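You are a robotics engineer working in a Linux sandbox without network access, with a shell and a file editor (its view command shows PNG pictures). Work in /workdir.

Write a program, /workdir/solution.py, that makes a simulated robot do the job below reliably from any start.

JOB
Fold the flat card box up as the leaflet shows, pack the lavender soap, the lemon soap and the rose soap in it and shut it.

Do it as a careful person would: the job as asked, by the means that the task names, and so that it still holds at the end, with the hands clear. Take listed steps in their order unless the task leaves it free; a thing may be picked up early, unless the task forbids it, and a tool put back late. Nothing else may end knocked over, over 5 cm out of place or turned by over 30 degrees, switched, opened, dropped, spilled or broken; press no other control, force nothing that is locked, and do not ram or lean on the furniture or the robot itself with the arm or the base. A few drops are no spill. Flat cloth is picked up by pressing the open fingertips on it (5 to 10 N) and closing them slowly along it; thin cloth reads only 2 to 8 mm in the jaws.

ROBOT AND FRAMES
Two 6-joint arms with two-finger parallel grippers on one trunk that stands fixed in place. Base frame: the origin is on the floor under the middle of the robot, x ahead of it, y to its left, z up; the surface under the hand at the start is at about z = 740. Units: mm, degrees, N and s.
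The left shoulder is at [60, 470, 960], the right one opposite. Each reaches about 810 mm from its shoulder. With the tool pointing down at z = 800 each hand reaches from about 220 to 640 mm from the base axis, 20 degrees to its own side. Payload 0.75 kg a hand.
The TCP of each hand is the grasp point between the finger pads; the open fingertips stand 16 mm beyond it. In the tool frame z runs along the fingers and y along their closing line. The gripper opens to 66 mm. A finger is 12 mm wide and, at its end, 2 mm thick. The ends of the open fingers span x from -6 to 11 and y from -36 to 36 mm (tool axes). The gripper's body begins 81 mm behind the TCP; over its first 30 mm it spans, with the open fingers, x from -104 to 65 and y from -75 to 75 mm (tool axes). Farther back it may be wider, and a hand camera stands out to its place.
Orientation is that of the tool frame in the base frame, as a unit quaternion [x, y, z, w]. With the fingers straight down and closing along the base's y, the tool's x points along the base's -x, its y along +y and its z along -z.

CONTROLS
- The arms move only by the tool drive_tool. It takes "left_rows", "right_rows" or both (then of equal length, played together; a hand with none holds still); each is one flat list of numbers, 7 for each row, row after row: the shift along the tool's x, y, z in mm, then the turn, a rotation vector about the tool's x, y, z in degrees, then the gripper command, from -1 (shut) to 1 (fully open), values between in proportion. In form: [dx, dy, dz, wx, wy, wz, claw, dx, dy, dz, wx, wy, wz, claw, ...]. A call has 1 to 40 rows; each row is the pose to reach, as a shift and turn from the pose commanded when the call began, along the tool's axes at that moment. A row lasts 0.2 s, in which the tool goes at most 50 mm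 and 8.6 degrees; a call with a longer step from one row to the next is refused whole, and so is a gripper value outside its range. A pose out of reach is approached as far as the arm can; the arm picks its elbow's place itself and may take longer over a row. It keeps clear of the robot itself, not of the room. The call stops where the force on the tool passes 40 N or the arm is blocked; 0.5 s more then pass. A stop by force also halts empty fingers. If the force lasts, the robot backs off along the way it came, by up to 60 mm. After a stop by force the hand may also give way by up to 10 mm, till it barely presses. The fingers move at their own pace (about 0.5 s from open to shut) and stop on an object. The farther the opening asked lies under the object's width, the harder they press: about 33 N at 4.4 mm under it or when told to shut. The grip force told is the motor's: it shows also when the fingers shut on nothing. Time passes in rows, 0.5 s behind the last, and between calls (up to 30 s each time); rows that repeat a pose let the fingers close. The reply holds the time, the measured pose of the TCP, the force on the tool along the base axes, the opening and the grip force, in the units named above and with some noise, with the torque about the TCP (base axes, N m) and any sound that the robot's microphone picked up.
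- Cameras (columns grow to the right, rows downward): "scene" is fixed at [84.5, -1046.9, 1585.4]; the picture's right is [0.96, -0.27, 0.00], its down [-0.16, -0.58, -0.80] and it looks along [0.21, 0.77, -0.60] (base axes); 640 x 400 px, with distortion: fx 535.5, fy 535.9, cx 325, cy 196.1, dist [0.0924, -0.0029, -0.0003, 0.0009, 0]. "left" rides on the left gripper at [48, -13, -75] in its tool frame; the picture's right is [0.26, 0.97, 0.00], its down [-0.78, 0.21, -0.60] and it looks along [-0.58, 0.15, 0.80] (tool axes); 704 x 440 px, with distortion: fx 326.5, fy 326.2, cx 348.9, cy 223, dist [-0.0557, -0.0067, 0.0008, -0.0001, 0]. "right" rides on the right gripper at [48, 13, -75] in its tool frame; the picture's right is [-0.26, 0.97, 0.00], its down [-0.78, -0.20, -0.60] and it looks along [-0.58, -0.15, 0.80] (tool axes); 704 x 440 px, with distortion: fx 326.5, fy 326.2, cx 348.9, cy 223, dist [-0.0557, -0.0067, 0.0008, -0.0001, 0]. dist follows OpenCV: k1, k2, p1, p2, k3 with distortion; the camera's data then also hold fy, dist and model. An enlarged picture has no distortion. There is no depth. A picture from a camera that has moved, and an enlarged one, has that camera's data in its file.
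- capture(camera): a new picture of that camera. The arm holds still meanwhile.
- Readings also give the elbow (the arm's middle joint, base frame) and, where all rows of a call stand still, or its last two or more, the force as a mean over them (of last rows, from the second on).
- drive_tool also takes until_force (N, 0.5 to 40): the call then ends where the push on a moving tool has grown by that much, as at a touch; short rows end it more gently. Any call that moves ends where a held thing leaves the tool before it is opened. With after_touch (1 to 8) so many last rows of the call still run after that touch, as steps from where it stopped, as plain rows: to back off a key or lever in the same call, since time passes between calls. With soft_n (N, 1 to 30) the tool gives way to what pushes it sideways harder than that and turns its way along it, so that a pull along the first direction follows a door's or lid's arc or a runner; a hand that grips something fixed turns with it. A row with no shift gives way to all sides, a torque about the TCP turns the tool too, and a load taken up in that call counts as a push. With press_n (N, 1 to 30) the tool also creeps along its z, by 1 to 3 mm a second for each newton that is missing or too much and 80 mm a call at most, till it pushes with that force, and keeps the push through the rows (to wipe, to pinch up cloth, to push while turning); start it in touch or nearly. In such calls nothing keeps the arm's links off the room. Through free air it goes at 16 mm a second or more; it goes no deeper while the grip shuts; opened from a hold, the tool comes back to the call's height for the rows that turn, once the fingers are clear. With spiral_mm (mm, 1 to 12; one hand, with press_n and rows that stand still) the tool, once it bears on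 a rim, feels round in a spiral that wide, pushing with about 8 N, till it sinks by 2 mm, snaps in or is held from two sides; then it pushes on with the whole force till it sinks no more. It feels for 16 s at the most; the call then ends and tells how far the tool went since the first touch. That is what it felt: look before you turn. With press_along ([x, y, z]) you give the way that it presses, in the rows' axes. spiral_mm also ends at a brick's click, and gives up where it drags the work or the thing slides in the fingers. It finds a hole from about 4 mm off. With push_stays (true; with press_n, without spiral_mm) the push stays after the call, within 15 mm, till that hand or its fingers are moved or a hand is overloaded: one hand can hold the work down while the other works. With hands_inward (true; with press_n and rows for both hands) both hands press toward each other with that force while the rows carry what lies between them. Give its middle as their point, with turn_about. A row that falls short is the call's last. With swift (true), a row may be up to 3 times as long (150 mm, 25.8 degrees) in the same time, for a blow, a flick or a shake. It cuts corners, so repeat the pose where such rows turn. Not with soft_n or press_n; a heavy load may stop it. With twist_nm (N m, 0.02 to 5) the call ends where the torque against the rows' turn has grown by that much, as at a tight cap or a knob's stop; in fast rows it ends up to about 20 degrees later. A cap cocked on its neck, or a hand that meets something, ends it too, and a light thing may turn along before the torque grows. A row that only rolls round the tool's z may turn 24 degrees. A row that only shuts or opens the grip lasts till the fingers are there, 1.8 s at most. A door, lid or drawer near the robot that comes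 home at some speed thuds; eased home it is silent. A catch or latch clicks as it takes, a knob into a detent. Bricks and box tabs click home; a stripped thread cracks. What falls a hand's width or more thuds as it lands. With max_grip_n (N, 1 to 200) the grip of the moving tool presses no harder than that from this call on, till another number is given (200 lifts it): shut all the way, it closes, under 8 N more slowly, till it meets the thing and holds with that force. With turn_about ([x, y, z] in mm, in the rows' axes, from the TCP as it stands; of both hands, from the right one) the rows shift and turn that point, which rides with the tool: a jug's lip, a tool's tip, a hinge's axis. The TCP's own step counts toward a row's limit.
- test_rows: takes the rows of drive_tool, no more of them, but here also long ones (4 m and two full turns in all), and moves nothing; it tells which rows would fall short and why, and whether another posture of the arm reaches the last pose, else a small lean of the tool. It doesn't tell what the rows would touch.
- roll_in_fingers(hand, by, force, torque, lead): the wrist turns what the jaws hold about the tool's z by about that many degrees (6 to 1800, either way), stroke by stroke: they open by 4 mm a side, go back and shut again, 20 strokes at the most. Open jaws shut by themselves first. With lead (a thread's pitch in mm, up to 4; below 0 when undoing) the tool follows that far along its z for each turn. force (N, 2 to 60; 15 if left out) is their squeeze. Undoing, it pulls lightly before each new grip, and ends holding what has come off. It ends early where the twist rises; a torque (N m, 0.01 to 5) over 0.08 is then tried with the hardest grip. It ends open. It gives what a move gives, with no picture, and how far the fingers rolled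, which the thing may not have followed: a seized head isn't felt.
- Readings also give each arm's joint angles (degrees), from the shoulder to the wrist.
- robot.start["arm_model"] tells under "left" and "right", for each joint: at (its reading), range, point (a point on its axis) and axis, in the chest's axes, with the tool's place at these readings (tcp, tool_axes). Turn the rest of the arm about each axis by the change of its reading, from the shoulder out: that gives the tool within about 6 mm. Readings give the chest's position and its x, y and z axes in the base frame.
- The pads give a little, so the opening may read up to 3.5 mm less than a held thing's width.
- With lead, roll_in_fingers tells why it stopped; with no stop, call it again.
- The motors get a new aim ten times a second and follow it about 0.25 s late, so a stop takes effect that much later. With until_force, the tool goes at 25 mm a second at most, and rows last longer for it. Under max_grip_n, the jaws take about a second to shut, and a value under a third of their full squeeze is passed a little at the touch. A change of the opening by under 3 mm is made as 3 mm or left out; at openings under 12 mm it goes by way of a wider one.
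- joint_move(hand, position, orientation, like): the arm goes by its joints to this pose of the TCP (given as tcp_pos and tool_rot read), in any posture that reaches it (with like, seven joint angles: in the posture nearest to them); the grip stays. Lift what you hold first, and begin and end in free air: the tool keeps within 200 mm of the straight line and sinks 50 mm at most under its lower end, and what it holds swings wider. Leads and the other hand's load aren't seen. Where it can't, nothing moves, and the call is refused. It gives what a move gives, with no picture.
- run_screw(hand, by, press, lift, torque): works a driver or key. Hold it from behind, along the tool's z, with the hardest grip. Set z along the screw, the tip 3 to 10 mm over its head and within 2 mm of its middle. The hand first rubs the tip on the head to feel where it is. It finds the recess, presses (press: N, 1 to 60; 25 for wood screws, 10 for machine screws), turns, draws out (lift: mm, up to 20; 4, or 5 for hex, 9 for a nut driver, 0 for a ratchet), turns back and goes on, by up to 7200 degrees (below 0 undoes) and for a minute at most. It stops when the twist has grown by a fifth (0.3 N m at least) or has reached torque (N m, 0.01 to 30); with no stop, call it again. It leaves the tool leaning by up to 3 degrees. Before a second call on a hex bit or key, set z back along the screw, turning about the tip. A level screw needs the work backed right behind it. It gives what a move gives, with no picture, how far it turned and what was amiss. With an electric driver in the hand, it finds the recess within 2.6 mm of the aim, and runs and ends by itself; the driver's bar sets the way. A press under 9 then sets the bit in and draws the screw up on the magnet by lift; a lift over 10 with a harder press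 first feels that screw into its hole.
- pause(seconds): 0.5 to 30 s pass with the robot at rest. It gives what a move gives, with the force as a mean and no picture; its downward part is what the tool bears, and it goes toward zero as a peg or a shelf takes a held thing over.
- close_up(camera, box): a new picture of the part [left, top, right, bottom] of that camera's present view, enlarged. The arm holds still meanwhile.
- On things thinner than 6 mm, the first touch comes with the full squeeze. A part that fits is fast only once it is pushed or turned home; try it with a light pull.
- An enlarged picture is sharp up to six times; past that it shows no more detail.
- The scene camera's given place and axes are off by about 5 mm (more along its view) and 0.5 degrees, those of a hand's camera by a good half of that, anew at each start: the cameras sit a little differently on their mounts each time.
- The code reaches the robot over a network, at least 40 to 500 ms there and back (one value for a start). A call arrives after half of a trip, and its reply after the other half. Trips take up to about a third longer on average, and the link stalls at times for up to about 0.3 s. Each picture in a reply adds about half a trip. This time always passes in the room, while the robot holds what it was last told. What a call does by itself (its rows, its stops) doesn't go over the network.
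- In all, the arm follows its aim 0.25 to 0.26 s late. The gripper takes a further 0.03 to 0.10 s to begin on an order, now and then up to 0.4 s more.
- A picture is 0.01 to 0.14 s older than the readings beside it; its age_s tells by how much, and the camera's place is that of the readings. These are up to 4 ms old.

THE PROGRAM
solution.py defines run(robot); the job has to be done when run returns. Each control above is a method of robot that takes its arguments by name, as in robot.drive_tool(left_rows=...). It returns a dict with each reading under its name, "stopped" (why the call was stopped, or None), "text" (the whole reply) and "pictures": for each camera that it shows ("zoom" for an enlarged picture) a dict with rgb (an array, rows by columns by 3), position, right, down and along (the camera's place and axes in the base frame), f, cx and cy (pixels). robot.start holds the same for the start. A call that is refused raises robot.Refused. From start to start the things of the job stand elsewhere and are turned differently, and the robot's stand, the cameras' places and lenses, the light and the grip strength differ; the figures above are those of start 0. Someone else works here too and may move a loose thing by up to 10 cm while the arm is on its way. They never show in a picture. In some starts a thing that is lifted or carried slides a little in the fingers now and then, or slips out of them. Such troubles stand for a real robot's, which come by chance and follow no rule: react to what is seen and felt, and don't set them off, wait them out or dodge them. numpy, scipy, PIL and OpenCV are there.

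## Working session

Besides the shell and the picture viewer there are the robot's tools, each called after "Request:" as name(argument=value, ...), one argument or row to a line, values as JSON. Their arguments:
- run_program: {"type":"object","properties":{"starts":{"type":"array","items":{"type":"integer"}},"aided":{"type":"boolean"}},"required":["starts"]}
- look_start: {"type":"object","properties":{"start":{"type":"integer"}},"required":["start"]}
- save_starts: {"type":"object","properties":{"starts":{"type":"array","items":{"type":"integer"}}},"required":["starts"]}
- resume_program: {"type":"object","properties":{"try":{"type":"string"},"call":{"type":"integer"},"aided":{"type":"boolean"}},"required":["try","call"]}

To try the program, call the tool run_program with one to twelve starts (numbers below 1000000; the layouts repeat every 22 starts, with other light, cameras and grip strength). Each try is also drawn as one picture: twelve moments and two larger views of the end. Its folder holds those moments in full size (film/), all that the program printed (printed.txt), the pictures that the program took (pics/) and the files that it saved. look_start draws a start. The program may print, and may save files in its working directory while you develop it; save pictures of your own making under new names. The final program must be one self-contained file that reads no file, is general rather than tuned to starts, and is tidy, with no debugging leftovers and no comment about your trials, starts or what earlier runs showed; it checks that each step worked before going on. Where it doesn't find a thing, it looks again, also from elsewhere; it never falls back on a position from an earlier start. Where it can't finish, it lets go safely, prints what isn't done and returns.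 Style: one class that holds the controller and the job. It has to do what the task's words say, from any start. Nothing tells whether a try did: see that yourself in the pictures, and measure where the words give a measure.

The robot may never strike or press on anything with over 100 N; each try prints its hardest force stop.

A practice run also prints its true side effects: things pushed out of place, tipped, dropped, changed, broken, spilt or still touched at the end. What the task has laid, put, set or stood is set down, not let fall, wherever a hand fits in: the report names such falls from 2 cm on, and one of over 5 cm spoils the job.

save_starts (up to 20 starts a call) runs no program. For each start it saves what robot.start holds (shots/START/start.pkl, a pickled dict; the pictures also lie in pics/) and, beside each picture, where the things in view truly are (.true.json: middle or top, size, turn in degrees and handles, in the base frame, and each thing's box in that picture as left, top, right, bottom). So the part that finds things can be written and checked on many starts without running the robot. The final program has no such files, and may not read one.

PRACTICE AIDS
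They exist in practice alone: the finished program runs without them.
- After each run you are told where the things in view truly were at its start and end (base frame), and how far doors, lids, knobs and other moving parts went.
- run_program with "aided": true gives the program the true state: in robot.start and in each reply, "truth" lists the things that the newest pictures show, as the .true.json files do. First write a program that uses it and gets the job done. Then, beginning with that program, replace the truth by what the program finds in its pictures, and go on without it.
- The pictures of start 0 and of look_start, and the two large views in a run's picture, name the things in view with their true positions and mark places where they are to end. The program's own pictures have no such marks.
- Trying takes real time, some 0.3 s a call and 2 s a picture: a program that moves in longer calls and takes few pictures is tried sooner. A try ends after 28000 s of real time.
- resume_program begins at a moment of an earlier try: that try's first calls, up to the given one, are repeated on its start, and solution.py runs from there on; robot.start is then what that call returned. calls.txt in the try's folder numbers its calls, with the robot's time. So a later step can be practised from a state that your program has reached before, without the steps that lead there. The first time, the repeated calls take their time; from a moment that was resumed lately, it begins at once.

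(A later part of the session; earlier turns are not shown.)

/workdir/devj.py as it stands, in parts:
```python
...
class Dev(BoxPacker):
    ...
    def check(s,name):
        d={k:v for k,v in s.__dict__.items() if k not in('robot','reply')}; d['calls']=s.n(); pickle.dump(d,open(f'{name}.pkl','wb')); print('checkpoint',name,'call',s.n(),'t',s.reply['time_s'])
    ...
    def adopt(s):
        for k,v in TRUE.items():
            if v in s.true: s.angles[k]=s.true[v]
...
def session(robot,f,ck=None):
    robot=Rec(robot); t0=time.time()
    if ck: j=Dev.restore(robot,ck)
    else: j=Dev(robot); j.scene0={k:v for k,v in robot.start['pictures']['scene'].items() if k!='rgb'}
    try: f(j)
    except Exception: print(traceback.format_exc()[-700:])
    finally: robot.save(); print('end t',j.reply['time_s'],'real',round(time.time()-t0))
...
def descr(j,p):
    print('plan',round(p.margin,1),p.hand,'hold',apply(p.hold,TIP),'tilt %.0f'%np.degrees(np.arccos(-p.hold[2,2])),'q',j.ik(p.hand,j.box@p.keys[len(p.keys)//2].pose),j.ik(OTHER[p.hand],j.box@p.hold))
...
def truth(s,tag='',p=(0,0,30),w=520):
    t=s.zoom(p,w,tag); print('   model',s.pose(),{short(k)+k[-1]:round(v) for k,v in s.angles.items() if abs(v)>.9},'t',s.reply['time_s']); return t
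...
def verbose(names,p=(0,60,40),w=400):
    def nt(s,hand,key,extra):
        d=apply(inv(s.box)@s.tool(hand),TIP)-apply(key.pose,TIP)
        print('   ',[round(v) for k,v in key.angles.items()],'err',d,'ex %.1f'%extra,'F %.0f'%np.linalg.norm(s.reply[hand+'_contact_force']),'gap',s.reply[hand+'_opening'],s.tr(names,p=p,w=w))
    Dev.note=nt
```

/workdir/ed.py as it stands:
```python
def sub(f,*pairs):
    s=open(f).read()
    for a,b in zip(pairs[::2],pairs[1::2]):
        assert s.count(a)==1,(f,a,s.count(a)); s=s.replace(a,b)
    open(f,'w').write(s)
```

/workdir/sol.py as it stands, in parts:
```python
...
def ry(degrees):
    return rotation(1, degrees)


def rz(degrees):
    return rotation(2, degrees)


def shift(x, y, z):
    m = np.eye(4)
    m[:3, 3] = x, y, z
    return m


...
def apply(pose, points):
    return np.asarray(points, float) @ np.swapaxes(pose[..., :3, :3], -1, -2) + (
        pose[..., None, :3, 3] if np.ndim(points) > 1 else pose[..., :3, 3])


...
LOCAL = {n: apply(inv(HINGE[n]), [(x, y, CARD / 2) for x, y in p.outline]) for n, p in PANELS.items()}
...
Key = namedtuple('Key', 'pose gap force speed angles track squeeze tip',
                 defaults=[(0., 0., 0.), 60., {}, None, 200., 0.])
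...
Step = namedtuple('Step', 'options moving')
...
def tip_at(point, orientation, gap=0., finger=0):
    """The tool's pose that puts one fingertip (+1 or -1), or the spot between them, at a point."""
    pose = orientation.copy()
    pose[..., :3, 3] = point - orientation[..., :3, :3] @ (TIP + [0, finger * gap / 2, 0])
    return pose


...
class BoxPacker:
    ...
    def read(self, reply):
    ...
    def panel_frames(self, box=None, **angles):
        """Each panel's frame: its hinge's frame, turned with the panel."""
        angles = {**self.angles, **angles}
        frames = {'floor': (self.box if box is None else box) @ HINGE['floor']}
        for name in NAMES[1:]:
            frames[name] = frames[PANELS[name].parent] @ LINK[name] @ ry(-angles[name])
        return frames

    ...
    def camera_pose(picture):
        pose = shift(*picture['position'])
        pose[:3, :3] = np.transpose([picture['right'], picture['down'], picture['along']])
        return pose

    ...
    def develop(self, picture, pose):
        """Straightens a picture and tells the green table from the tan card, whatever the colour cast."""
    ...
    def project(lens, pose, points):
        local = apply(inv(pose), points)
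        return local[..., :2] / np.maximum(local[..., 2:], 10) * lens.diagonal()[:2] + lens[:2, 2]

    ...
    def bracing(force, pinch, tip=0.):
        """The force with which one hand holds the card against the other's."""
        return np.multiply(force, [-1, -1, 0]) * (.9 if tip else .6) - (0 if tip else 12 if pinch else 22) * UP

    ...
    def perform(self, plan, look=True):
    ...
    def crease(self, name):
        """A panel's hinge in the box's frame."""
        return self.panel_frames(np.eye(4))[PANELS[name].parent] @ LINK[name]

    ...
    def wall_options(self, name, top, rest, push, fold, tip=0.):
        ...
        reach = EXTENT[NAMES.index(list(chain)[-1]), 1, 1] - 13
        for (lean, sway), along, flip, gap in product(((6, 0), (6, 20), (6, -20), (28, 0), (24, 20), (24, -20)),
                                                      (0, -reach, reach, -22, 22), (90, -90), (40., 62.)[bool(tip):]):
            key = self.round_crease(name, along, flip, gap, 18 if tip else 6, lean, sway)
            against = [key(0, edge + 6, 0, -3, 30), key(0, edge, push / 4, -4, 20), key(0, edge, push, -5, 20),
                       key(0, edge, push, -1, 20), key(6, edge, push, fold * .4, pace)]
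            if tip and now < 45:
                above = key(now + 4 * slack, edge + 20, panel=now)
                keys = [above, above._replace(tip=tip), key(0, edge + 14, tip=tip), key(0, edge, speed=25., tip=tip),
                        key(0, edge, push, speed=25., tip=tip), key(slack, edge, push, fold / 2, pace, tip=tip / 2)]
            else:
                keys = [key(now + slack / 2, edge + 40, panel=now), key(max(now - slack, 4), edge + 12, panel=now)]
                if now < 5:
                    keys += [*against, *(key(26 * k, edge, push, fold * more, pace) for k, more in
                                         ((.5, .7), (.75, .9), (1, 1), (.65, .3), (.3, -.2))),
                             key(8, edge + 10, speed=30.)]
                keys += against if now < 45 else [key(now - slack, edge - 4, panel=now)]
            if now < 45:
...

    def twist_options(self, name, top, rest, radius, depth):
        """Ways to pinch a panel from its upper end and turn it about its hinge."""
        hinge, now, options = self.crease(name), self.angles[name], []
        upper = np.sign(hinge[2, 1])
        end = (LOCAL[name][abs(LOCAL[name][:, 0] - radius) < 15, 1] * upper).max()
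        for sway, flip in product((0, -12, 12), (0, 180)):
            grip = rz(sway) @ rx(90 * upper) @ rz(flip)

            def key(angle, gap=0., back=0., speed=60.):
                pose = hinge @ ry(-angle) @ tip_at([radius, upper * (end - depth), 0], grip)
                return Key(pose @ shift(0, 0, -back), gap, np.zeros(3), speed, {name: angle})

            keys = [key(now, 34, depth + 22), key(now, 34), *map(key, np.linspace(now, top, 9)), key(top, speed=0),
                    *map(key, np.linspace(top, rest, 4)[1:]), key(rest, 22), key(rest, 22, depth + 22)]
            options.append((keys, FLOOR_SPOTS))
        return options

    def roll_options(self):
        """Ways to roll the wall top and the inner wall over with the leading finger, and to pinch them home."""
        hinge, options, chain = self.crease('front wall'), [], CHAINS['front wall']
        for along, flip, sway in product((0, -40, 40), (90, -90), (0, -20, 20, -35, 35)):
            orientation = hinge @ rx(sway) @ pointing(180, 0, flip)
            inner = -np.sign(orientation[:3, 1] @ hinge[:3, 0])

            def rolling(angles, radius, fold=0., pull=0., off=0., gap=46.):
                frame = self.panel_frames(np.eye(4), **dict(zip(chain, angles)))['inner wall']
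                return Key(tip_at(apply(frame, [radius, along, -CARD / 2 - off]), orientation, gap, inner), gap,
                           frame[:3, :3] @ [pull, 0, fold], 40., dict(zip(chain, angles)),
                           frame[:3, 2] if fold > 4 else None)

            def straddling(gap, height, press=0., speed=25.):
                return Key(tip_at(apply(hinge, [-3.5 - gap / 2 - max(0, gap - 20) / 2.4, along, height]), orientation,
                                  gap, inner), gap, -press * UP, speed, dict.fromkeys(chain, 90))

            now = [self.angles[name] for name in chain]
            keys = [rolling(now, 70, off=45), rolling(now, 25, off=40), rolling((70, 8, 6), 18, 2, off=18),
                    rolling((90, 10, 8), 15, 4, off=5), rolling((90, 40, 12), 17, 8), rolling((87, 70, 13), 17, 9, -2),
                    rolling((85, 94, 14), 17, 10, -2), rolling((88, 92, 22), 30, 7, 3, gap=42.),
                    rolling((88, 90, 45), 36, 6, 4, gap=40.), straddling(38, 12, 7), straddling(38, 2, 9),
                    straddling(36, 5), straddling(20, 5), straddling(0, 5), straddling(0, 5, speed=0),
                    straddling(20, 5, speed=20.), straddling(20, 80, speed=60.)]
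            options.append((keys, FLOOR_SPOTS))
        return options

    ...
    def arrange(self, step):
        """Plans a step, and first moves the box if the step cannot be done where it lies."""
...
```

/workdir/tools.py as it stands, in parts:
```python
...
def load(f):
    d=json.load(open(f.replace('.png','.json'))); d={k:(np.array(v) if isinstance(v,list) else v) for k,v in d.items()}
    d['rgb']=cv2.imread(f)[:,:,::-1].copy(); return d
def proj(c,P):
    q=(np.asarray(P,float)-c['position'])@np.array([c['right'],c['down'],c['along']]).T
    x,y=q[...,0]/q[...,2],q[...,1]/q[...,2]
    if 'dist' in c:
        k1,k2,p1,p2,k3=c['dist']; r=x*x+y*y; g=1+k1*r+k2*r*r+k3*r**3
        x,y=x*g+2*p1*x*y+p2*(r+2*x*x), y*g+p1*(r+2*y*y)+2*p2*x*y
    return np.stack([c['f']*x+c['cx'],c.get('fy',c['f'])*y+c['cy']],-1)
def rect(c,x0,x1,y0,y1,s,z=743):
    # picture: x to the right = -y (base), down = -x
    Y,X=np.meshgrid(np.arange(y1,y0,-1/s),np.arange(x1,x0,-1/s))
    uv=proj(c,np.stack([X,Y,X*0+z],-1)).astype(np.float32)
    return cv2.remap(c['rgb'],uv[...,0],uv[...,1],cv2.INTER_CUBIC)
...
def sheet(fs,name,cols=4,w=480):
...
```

```bash
cd /workdir; export OMP_NUM_THREADS=1 OPENBLAS_NUM_THREADS=1
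python3 - <<'E'
from ed import sub
sub('src/4_plan.py',"12 if pinch else 22","18 if pinch else 22")
sub('src/5_fold.py',
"""key(0, edge + 14, tip=tip), key(0, edge, speed=25., tip=tip),
                        key(0, edge, push, speed=25., tip=tip), key(slack, edge, push, fold / 2, pace, tip=tip / 2)]""",
"""key(slack / 4, edge + 14, tip=tip),
                        key(slack / 4, edge, speed=25., tip=tip), key(slack / 4, edge, push, speed=25., tip=tip),
                        key(slack, edge, push, fold / 2, pace, tip=tip / 2)]""")
s=open('src/5_fold.py').read()
a=s.index("    def twist_options"); b=s.index("    def roll_options")
s=s[:a]+'''    def twist_options(self, name, top, rest, spot, headings, holds):
        """Ways to pinch a panel at a spot and to turn it with the wrist.

        The tool comes from one of the headings in the panel's plane, on the side that lies higher.
        top and rest give the hinges' angles at the end of the fold and once the card has sprung back."""
        upper = np.sign(self.crease(name)[2, 1] + .1)
        now, options = {part: self.angles[part] for part in top}, []

        def stages(a, b, count):
            return [{part: a[part] + t * (b[part] - a[part]) for part in a} for t in np.linspace(0, 1, count)]

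        for head, flip in product(headings, (90, -90)):
            grip = tip_at([spot[0], upper * spot[1], 0], rz(upper * head) @ ry(-90) @ rz(flip))

            def key(angles, gap=0., back=0., speed=60.):
                return Key(self.panel_frames(np.eye(4), **angles)[name] @ grip @ shift(0, 0, -back), gap,
                           np.zeros(3), speed, angles)

            wide = 34 if 'ear' in name else 50
            options.append(([key(now, wide, 40), key(now, wide), *map(key, stages(now, top, 9)), key(top, speed=0),
                             *map(key, stages(top, rest, 4)[1:]), key(rest, wide - 12), key(rest, wide - 12, 40)], holds))
        return options

'''+s[b:]
open('src/5_fold.py','w').write(s)
E
./build.sh; python3 -c "
from sol import *
for n in ['front ear+','front ear-','back ear+','wing+','wing-','flap']: print(n,LOCAL[n][:,:2].round(1).tolist())"
cat > solution.py <<'E'
import sys; sys.path.insert(0,'/workdir')
from feas import *
def do(j,o,mv,look=True):
    p=j.arrange(Step(o,mv)); descr(j,p); 
    if DBG: p=p._replace(keys=[k._replace(speed=k.speed and k.speed+i//3*.01) for i,k in enumerate(p.keys)])
    j.perform(p,look=look); print(); return p
DBG=1
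def job(j):
    j.angles.update({'back wall':44,'lid':6,'flap':1.5})
    for n,top,rest in (('wing+',140,82),('wing-',150,88)):
        verbose([n,'back wall','lid','flap'],(0,-150,100),600)
        do(j,j.twist_options(n,{n:top},{n:rest},(24,54),(62,72,52),None),[n,'flap','lid'],False); j.angles[n]=rest; j.truth('',(0,-100,100),600); j.adopt()
    j.check('wings')
    n='flap'; verbose([n,'back wall','lid'],(0,-200,100),600)
    do(j,j.twist_options(n,{n:130,'back wall':14,'lid':0},{n:76,'back wall':34,'lid':4},(22,0),(0,20,-20,35,-35),None),LID,False); j.angles.update({n:76,'back wall':34,'lid':4}); j.truth('',(0,-100,100),600); j.adopt()
    j.check('flap')
def run(robot): session(robot,job,'054_start1/lid')
E
time python3 dry.py | grep -v '^    \['
```

```text
front ear+ [[0.0, 20.7], [0.0, -22.3], [40.3, -22.3], [60.2, -12.2], [60.2, 20.7]]
front ear- [[60.2, -20.7], [60.2, 12.2], [40.3, 22.3], [-0.0, 22.3], [0.0, -20.7]]
back ear+ [[54.5, -20.7], [54.5, 12.3], [34.5, 22.3], [-0.5, 22.3], [-0.5, -20.7]]
wing+ [[0.2, -79.8], [39.4, -64.8], [39.4, 45.5], [34.5, 56.0], [28.8, 66.0], [22.7, 75.0], [15.7, 82.8], [7.7, 88.1], [0.2, 89.7]]
wing- [[0.2, -89.7], [7.7, -88.1], [15.7, -82.8], [22.7, -75.0], [28.8, -66.0], [34.5, -56.0], [39.4, -45.5], [39.4, 64.8], [0.2, 79.8]]
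flap [[39.6, 70.3], [0.0, 81.5], [0.0, -81.5], [39.6, -70.3]]
plan 3.8 right hold [ 0.  93.2 19.5] tilt 0 q [ 22.2   4.2 115.8  23.3  46.2  93.5] [  53.3   46.2   73.1    0.4   60.3 -135.9]

   model [358.3 -40.4 742.5  -9. ] {'s+': 90, 's-': 90, 'fe+': 90, 'fe-': 90, 'be+': 89, 'be-': 86, 'fwl': 90, 'wtp': 82, 'iwl': 99, 'bwl': 44, 'ld': 6, 'w+': 82, 'fp': 2} t 24.6
plan 10.0 right hold [ 0.  93.2 19.5] tilt 0 q [ 39.3  -6.4 126.9  20.1  57.8 -33.4] [  53.3   46.2   73.1    0.4   60.3 -135.9]

   model [358.3 -40.4 742.5  -9. ] {'s+': 90, 's-': 90, 'fe+': 90, 'fe-': 90, 'be+': 89, 'be-': 86, 'fwl': 90, 'wtp': 82, 'iwl': 99, 'bwl': 44, 'ld': 6, 'w+': 82, 'w-': 88, 'fp': 2} t 54.0
plan 10.0 right hold [ 0.  93.2 19.5] tilt 0 q [ 42.   15.6 115.2 -19.5  75.   60.4] [  53.3   46.2   73.1    0.4   60.3 -135.9]

   model [358.3 -40.4 742.5  -9. ] {'s+': 90, 's-': 90, 'fe+': 90, 'fe-': 90, 'be+': 89, 'be-': 86, 'fwl': 90, 'wtp': 82, 'iwl': 99, 'bwl': 34, 'ld': 4, 'w+': 82, 'w-': 88, 'fp': 76} t 73.8
end t 73.8 real 1
real	0m1.539s
user	0m1.024s
sys	0m0.096s
```

Request:
resume_program(
  try="054_start1",
  call=319,
  aided=true,
)

```text
start 1: the program ran to its end; ended at 907 s after 46 calls; force stops 0; side effects: soap box front is still touched; soap box inner is still touched; picture: runs/055_start1/film.png
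truly, at the start (base frame, mm): flat card box middle [339.0, -127.0, 741.0], turned 135.0 degrees; lavender soap middle [496.0, 158.0, 761.0], turned -131.0 degrees; flat card box inside top [338.0, -129.0, 743.0], turned 135.0 degrees; lemon soap middle [553.0, 102.0, 761.0], turned -136.0 degrees; rose soap middle [610.0, 46.0, 761.0], turned -130.0 degrees; flat card box left side middle [421.0, -209.0, 741.0], turned to 0.0 degrees (shut 90.0, open 0.0); flat card box left back ear middle [336.0, -294.0, 741.0], turned to 0.0 degrees (shut 90.0, open 0.0); flat card box left front ear middle [507.0, -123.0, 741.0], turned to -0.0 degrees (shut 90.0, open 0.0); flat card box back wall middle [254.0, -213.0, 741.0], turned to -0.0 degrees (shut 90.0, open 0.0); flat card box right front ear middle [344.0, 41.0, 741.0], turned to -0.0 degrees (shut 90.0, open 0.0); flat card box front wall middle [425.0, -42.0, 741.0], turned to -0.0 degrees (shut 90.0, open 0.0); card box leaflet middle [556.0, -477.0, 873.0], turned -126.0 degrees; flat card box left lid wing middle [245.0, -372.0, 741.0], turned to 0.0 degrees (shut 90.0, open 0.0); flat card box wall top middle [444.0, -23.0, 741.0], turned to -0.0 degrees (shut 90.0, open 0.0); flat card box inner wall middle [463.0, -4.0, 741.0], turned to 0.0 degrees (shut 90.0, open 0.0); flat card box right side middle [257.0, -46.0, 741.0], turned to 0.0 degrees (shut 90.0, open 0.0)
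truly, at the end (base frame, mm): flat card box middle [358.0, -44.0, 741.0], turned 171.0 degrees; lavender soap middle [496.0, 158.0, 761.0], turned -131.0 degrees; flat card box inside top [358.0, -45.0, 743.0], turned 171.0 degrees; lemon soap middle [553.0, 102.0, 761.0], turned -136.0 degrees; rose soap middle [610.0, 46.0, 761.0], turned -130.0 degrees; flat card box inner wall middle [373.0, 45.0, 767.0], turned to 98.6 degrees (shut 90.0, open 0.0); flat card box front wall middle [374.0, 52.0, 766.0], turned to 89.8 degrees (shut 90.0, open 0.0); flat card box wall top middle [373.0, 48.0, 790.0], turned to 81.9 degrees (shut 90.0, open 0.0); flat card box right side middle [268.0, -29.0, 766.0], turned to 90.4 degrees (shut 90.0, open 0.0); flat card box left side middle [449.0, -58.0, 766.0], turned to 89.9 degrees (shut 90.0, open 0.0); flat card box lid flap middle [305.0, -374.0, 821.0], turned to 1.3 degrees (shut 90.0, open 0.0); flat card box lid middle [322.0, -270.0, 785.0], turned to 2.6 degrees (shut 90.0, open 0.0); soap board middle [553.0, 102.0, 745.0], turned -134.0 degrees; flat card box left lid wing middle [426.0, -290.0, 786.0], turned to 0.6 degrees (shut 90.0, open 0.0); flat card box left back ear middle [407.0, -147.0, 765.0], turned to 88.7 degrees (shut 90.0, open 0.0); flat card box right back ear middle [280.0, -127.0, 765.0], turned to 86.1 degrees (shut 90.0, open 0.0)
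truly, parts that move: flat card box left side turns from 90 (shut) to 0 (open) degrees: 0 at the start, 0 to 90 on the way, 89.9 at the end; flat card box left back ear turns from 90 (shut) to 0 (open) degrees: 0 at the start, 0 to 88.8 on the way, 88.7 at the end; flat card box left front ear turns from 90 (shut) to 0 (open) degrees: -0 at the start, -0 to -0 on the way, -0 at the end; flat card box back wall turns from 90 (shut) to 0 (open) degrees: -0 at the start, -0 to 85 on the way, 16.3 at the end; flat card box right front ear turns from 90 (shut) to 0 (open) degrees: -0 at the start, -0 to -0 on the way, -0 at the end; flat card box front wall turns from 90 (shut) to 0 (open) degrees: -0 at the start, -0 to 90.5 on the way, 89.8 at the end; flat card box left lid wing turns from 90 (shut) to 0 (open) degrees: 0 at the start, 0 to 0.7 on the way, 0.6 at the end; flat card box wall top turns from 90 (shut) to 0 (open) degrees: -0 at the start, -0 to 81.9 on the way, 81.9 at the end
5.2, 1.4]
    [53] err [-0.5 -0.9  0.5] ex 0.0 F 10 gap 0.0 [0.7, None, 5.2, 1.4]
    [105] err [ 0.3 -1.   0.8] ex 0.0 F 9 gap 0.0 [0.7, None, 5.2, 1.4]
    [140] err [-1.3 -0.3  1.5] ex 0.0 F 9 gap 0.0 [0.7, None, 5.2, 1.4]
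    [82] err [-0.8 -0.4 -0.4] ex 0.0 F 8 gap 0.0 [0.7, None, 5.2, 1.4]
    [82] err [-0.8 -0.2  0.9] ex 0.0 F 6 gap 38.1 [0.7, None, 5.2, 1.3]

  truth  [358.0, -44.0, 741.0] 171.0 0 {'iw': 99, 'fw': 90, 'wt': 82, 'rs': 90, 'ls': 90, 'lf': 1, 'l': 5, 'lbe': 89, 'rbe': 86}
   model [358.3 -40.4 742.5  -9. ] {'s+': 90, 's-': 90, 'fe+': 90, 'fe-': 90, 'be+': 89, 'be-': 86, 'fwl': 90, 'wtp': 82, 'iwl': 99, 'bwl': 44, 'ld': 6, 'w+': 82, 'fp': 2} t 834.7
plan 10.0 right hold [ 0.  93.2 19.5] tilt 0 q [ 41.4  -1.  120.4  14.9  66.4 -28.8] [  53.3   46.2   73.1    0.4   60.3 -135.9]
    [0] err [-1.1  1.7 -1.2] ex 0.0 F 3 gap 0.0 [0.1, None, 5.2, 1.3]
    [56] err [-1.4 -0.6 -1.5] ex 0.0 F 6 gap 0.0 [0.1, None, 5.2, 1.3]
    [112] err [-0.6 -0.1 -1. ] ex 0.0 F 8 gap 0.0 [0.1, None, 5.2, 1.3]
    [150] err [-0.6 -0.8 -1.5] ex 0.0 F 4 gap 0.0 [0.1, None, 5.1, 1.3]
    [88] err [-0.8 -0.5  1.1] ex 0.0 F 9 gap 0.0 [0.1, None, 5.1, 1.3]
    [88] err [-1.6 -0.9  1.4] ex 0.0 F 5 gap 38.1 [0.1, None, 5.1, 1.3]

  truth  [358.0, -44.0, 741.0] 171.0 0 {'iw': 99, 'fw': 90, 'wt': 82, 'rs': 90, 'ls': 90, 'lf': 1, 'l': 5, 'lbe': 89, 'rbe': 86}
   model [358.3 -40.4 742.5  -9. ] {'s+': 90, 's-': 90, 'fe+': 90, 'fe-': 90, 'be+': 89, 'be-': 86, 'fwl': 90, 'wtp': 82, 'iwl': 99, 'bwl': 44, 'ld': 5, 'w-': 88, 'fp': 1} t 875.8
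checkpoint wings call 350 t 875.8
plan 10.0 right hold [ 0.  93.2 19.5] tilt 0 q [ 41.9  15.5 115.4 -19.5  74.6  60.3] [  53.3   46.2   73.1    0.4   60.3 -135.9]
    [1, 44, 5] err [-1.3 -1.6 -3.4] ex 0.0 F 3 gap 0.0 [1.3, None, 5.1]
    [50, 33, 3] err [-0.4 -0.1 -0.9] ex 0.0 F 7 gap 0.0 [1.3, None, 5.1]
    [98, 22, 1] err [-0.   0.5  0.3] ex 0.0 F 8 gap 0.0 [1.3, None, 3.8]
    [130, 14, 0] err [1.  2.3 0.5] ex 0.0 F 8 gap 0.0 [1.3, 16.3, 2.6]
    [76, 34, 4] err [-0.6  0.6  1. ] ex 0.0 F 9 gap 0.0 [1.3, None, 2.6]
    [76, 34, 4] err [-0.6  0.7  1.4] ex 0.0 F 5 gap 38.1 [1.3, None, 2.6]

  truth  [358.0, -44.0, 741.0] 171.0 0 {'iw': 99, 'fw': 90, 'wt': 82, 'rs': 90, 'ls': 90, 'lf': 1, 'l': 3, 'lbe': 89, 'rbe': 86}
   model [358.3 -40.4 742.5  -9. ] {'s+': 90, 's-': 90, 'fe+': 90, 'fe-': 90, 'be+': 89, 'be-': 86, 'fwl': 90, 'wtp': 82, 'iwl': 99, 'bwl': 34, 'ld': 4, 'fp': 76} t 905.6
checkpoint flap call 365 t 905.6
end t 905.6 real 255
```

```bash
cd /workdir; for d in runs/027_* runs/05[0-5]*; do echo $d $(stat -c %y $d/solution.py | cut -c12-19) $(stat -c %y $d/cal.pkl 2>/dev/null | cut -c12-19) $(stat -c %y $d/film.png | cut -c12-19) $(tail -1 $d/printed.txt); done; ls -l --time-style=full-iso runs/027_start*/pics | awk '{print $7,$9}' | cut -c1-8,19- | sed -n '2,5p;20,28p;44,50p'; cat runs/055_start1/calls.txt | tail -5
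```

```text
runs/027_start1 09:25:01 09:29:05 00:00:00 end t 127.3 real 243
runs/027_start4 09:25:00 09:28:56 00:00:00 end t 123.7 real 234
runs/027_start6 09:25:00 09:28:04 00:00:00 end t 93.6 real 182
runs/050_start1 13:27:13 00:00:00 end t 670.5 real 105
runs/051_start1 13:33:33 00:00:00 end t 759.0 real 220
runs/052_start1 13:42:47 00:00:00 end t 787.1 real 248
runs/053_start1 13:51:45 00:00:00 end t 772.9 real 165
runs/054_start1 13:58:14 00:00:00 end t 799.0 real 253
runs/055_start1 14:07:29 00:00:00 end t 905.6 real 255
 
00:00:00 000_left.json
00:00:00 000_left.png
00:00:00 000_right.json
00:00:00 017_right.png
00:00:00 020_right.json
00:00:00 020_right.png
00:00:00 022_right.json
00:00:00 022_right.png
00:00:00 027_left.json
00:00:00 027_left.png
00:00:00 030_left.json
00:00:00 030_left.png
00:00:00 000_right.json
00:00:00 000_right.png
00:00:00 000_scene.json
00:00:00 000_scene.png
00:00:00 003_scene.json
00:00:00 003_scene.png
00:00:00 007_right.json
361 902.3 s drive_tool
362 902.8 s close_up
363 905.6 s drive_tool
364 906.2 s close_up
365 907.0 s close_up
```

```bash
cd /workdir; python3 - <<'E'
from tools import *
import json
ims=[]
for s in [0,3,4,5,1,2,8,9,6,7,10,11,13,14,16,17,19,21,25,30]:
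    for cam in ['scene']:
        f=glob.glob(f'shots/{s}/pics/*{cam}.png')[0]; c=load(f); T=json.load(open(f[:-4]+'.true.json')); T=T if isinstance(T,list) else T['things']
        t=[x for x in T if 'lemon' in x['name']]
        if not t: print(s,'no lemon'); continue
        u=proj(c,t[0]['centre']).astype(int); im=np.pad(c['rgb'],((100,100),(100,100),(0,0)))[u[1]+100-55:u[1]+155,u[0]+100-88:u[0]+188].copy()
        im=cv2.resize(im,None,fx=2,fy=2,interpolation=cv2.INTER_CUBIC); cv2.putText(im,str(s),(4,20),0,.7,(255,0,0),2); ims.append(im)
        print(s,[(x['name'][:4],x['centre'][:2],x['yaw']) for x in T if 'soap' in x['name']])
sheet(ims,'s',5,352)
E
```

```text
0 [('lave', [237.0, 271.0], -80.0), ('lemo', [316.0, 281.0], -85.0), ('rose', [396.0, 290.0], -79.0), ('soap', [316.0, 281.0], -83.0)]
3 [('lave', [235.0, 309.0], -81.0), ('lemo', [315.0, 317.0], -86.0), ('rose', [394.0, 325.0], -80.0), ('soap', [315.0, 317.0], -84.0)]
4 [('lave', [239.0, 316.0], -78.0), ('lemo', [318.0, 330.0], -83.0), ('rose', [397.0, 343.0], -77.0)]
5 [('lave', [249.0, 334.0], -95.0), ('lemo', [329.0, 324.0], -100.0), ('rose', [408.0, 313.0], -94.0), ('soap', [329.0, 324.0], -98.0)]
1 [('lave', [496.0, 158.0], -131.0), ('lemo', [553.0, 102.0], -136.0), ('rose', [610.0, 46.0], -130.0)]
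2 [('lave', [513.0, 192.0], -134.0), ('lemo', [568.0, 134.0], -139.0), ('rose', [623.0, 76.0], -133.0), ('soap', [568.0, 134.0], -137.0)]
8 [('lave', [520.0, 178.0], -129.0), ('lemo', [579.0, 125.0], -134.0), ('rose', [639.0, 71.0], -128.0)]
9 [('lave', [513.0, 165.0], -127.0), ('lemo', [575.0, 114.0], -132.0), ('rose', [636.0, 63.0], -126.0), ('soap', [575.0, 114.0], -130.0)]
6 [('lave', [416.0, 95.0], -129.0), ('lemo', [475.0, 41.0], -134.0), ('rose', [534.0, -13.0], -128.0), ('soap', [475.0, 41.0], -132.0)]
7 [('lave', [454.0, 103.0], -137.0), ('lemo', [505.0, 42.0], -142.0), ('rose', [556.0, -20.0], -136.0), ('soap', [505.0, 42.0], -140.0)]
10 [('lave', [430.0, 106.0], -126.0), ('lemo', [492.0, 56.0], -131.0), ('rose', [555.0, 6.0], -125.0)]
11 [('lave', [443.0, 120.0], -128.0), ('lemo', [504.0, 68.0], -133.0), ('rose', [564.0, 15.0], -127.0), ('soap', [504.0, 68.0], -131.0)]
13 [('lave', [552.0, 109.0], -57.0), ('lemo', [622.0, 149.0], -62.0), ('rose', [691.0, 189.0], -56.0)]
14 [('lave', [221.0, 258.0], -85.0), ('lemo', [301.0, 261.0], -90.0), ('rose', [381.0, 264.0], -84.0), ('soap', [301.0, 261.0], -88.0)]
16 [('lave', [516.0, 179.0], -135.0), ('lemo', [570.0, 119.0], -140.0), ('rose', [624.0, 60.0], -134.0)]
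17 [('lave', [432.0, 108.0], -126.0), ('lemo', [494.0, 58.0], -131.0), ('rose', [556.0, 7.0], -125.0), ('soap', [494.0, 58.0], -129.0)]
19 [('lave', [526.0, 192.0], -136.0), ('lemo', [579.0, 132.0], -141.0), ('rose', [632.0, 72.0], -135.0), ('soap', [579.0, 132.0], -139.0)]
21 [('lave', [246.0, 315.0], -86.0), ('lemo', [326.0, 317.0], -91.0), ('rose', [406.0, 318.0], -85.0), ('soap', [326.0, 317.0], -89.0)]
25 [('lave', [235.0, 309.0], -81.0), ('lemo', [315.0, 317.0], -86.0), ('rose', [394.0, 325.0], -80.0), ('soap', [315.0, 317.0], -84.0)]
30 [('lave', [520.0, 178.0], -129.0), ('lemo', [579.0, 124.0], -134.0), ('rose', [639.0, 71.0], -128.0)]
```

View /workdir/v/s.png

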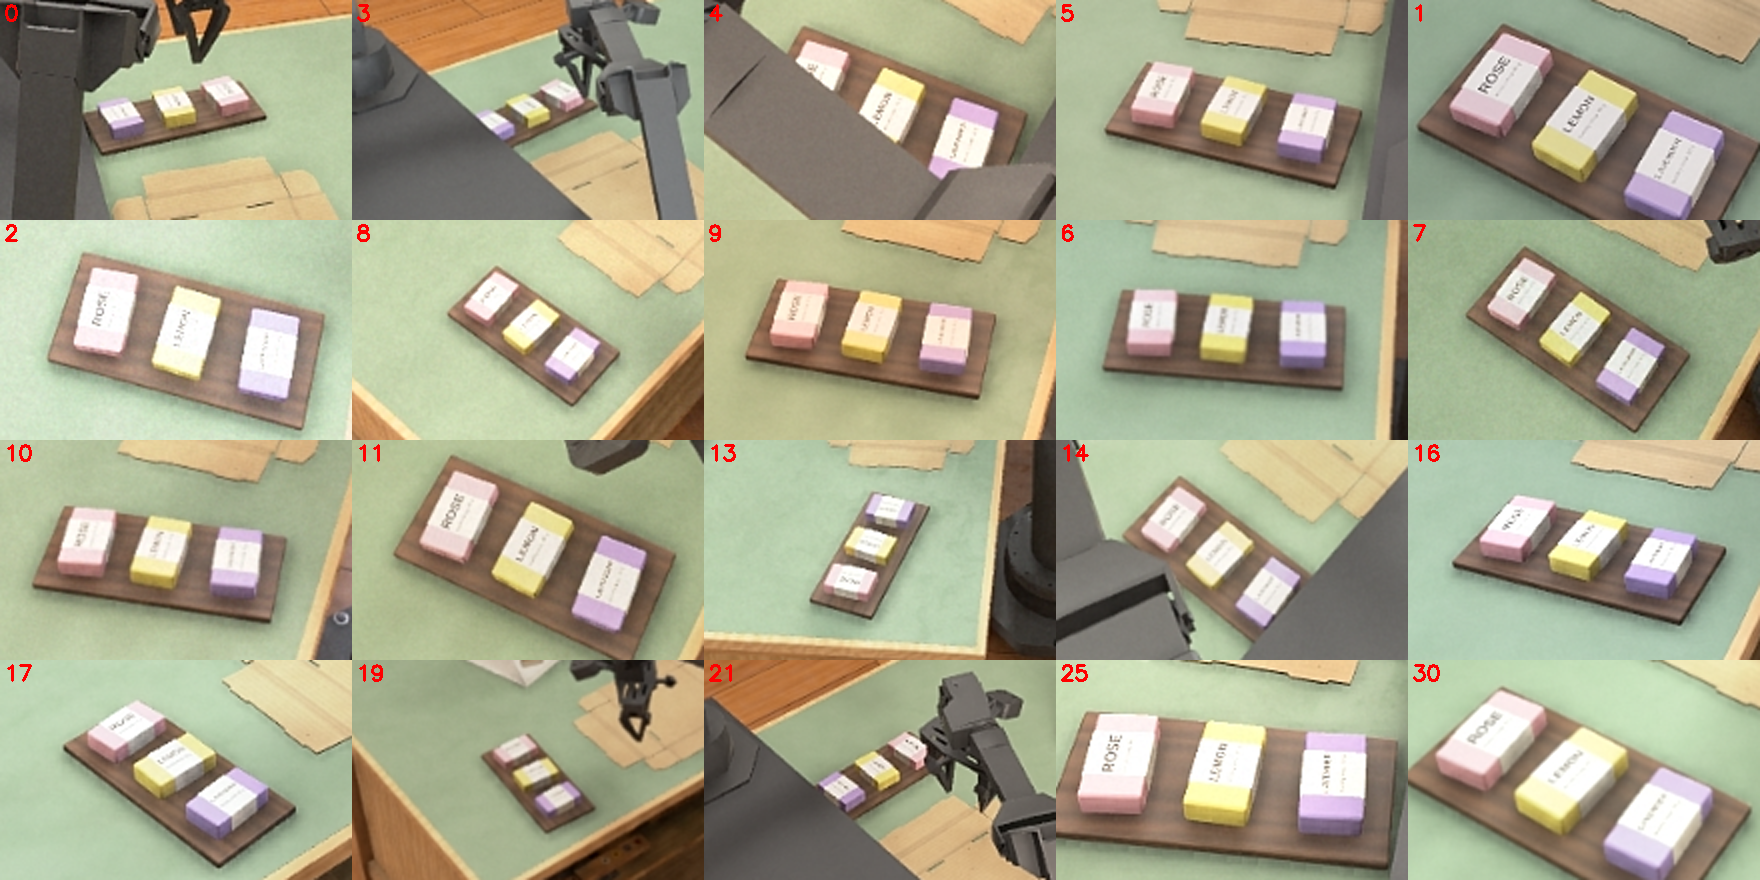

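```bash
cd /workdir; export OMP_NUM_THREADS=1; python3 - <<'E'
from feas import *
import tools,glob,json
j=load(1); D={}
for s in range(40):
    for f in glob.glob(f'shots/{s}/pics/*.png'):
        c=tools.load(f); T=json.load(open(f[:-4]+'.true.json')); T=T if isinstance(T,list) else T['things']
        v=j.develop(c,j.camera_pose(c)); L=np.log(v.rgb+4)
        if v.table.sum()<3000: continue
        ref=np.median(L[v.table],0)
        def add(k,P):
            u=j.project(v.lens,v.pose,np.array(P,float)).round().astype(int)
            if 5<u[0]<L.shape[1]-5 and 5<u[1]<L.shape[0]-5:
                d=L[u[1],u[0]]-ref; D.setdefault((k,f[-9:-4]=='scene'),[]).append([d[0]-d[1],d[2]-d[1],d[1]])
        for x in T:
            if x['name'].endswith(' soap') and f[-9:-4]=='scene':
                M=shift(*x['centre'])@rz(x['yaw'])
                for e in(-28,28): add(x['name'],apply(M,[e,0,9]))
                add('label',apply(M,[0,15,11]))
            if x['name']=='flat card box': add('card',x['centre'])
for k,a in D.items():
    a=np.array(a); print(k,len(a),*[np.round(np.percentile(a[:,i],[10,25,50,75,90])*100).astype(int) for i in range(3)])
E
ls runs/027_start1/pics runs/027_start4/pics runs/027_start6/pics | tr '\n' ' ' | sed 's/[0-9a-z_]*json//g'
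```

```text
('card', True) 40 [14 17 20 23 25] [-10  -9  -9  -8  -6] [-6 -1  2  4  7]
('lavender soap', True) 80 [12 16 21 24 26] [17 23 32 38 42] [-42 -12  -2   4  17]
('label', True) 120 [ 9 10 12 14 19] [ 7 13 16 18 20] [-47   5  16  21  26]
('lemon soap', True) 80 [ 9 11 13 15 19] [-27 -16  -9   1  15] [-27   8  16  19  22]
('rose soap', True) 80 [11 14 17 23 30] [14 16 19 20 21] [-43   0  10  15  19]
('card', False) 20 [18 20 23 26 27] [-9 -9 -9 -8 -7] [-1  2  5  6 10]
runs/027_start1/pics: 000_left. 000_left.png 000_right. 000_right.png 000_scene. 000_scene.png 003_scene. 003_scene.png 006_right. 006_right.png 009_right. 009_right.png 012_right. 012_right.png 015_right. 015_right.png 017_right. 017_right.png 020_right. 020_right.png 022_right. 022_right.png 027_left. 027_left.png 030_left. 030_left.png 032_left. 032_left.png 035_left. 035_left.png 037_left. 037_left.png 040_left. 040_left.png 043_left. 043_left.png  runs/027_start4/pics: 000_left. 000_left.png 000_right. 000_right.png 000_scene. 000_scene.png 003_scene. 003_scene.png 007_right. 007_right.png 010_right. 010_right.png 012_right. 012_right.png 015_right. 015_right.png 019_right. 019_right.png 022_right. 022_right.png 024_right. 024_right.png 029_left. 029_left.png 031_left. 031_left.png 034_left. 034_left.png 036_left. 036_left.png 039_left. 039_left.png 042_left. 042_left.png 045_left. 045_left.png  runs/027_start6/pics: 000_left. 000_left.png 000_right. 000_right.png 000_scene. 000_scene.png 003_scene. 003_scene.png 006_right. 006_right.png 008_right. 008_right.png 011_right. 011_right.png 013_right. 013_right.png 016_right. 016_right.png 018_right. 018_right.png 020_right. 020_right.png 025_left. 025_left.png 027_left. 027_left.png 030_left. 030_left.png 032_left. 032_left.png 035_left. 035_left.png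 037_left. 037_left.png 039_left. 039_left.png 
```

```bash
cd /workdir; export OMP_NUM_THREADS=1; python3 - <<'E'
from feas import *
import tools,glob,json
j=load(1); ims=[]
fs=[f for s in range(40) for f in glob.glob(f'shots/{s}/pics/*left.png')]
n=0
for f in fs:
    c=tools.load(f); T=json.load(open(f[:-4]+'.true.json')); T=T if isinstance(T,list) else T['things']
    t=[x for x in T if x['name'].endswith(' soap')]
    if len(t)>=2:
        m=np.mean([x['centre'] for x in t],0); ims.append(tools.rect(c,m[0]-100,m[0]+100,m[1]-160,m[1]+160,1.1,772)); print(f.split('/')[1],end=' ')
tools.sheet(ims[:20],'s',5,352)
E
```

```text
0 1 2 3 4 5 6 7 8 9 10 11 12 13 14 15 16 17 18 19 20 21 22 23 24 25 26 27 28 29 30 31 32 33 34 35 36 37 38 39 
```

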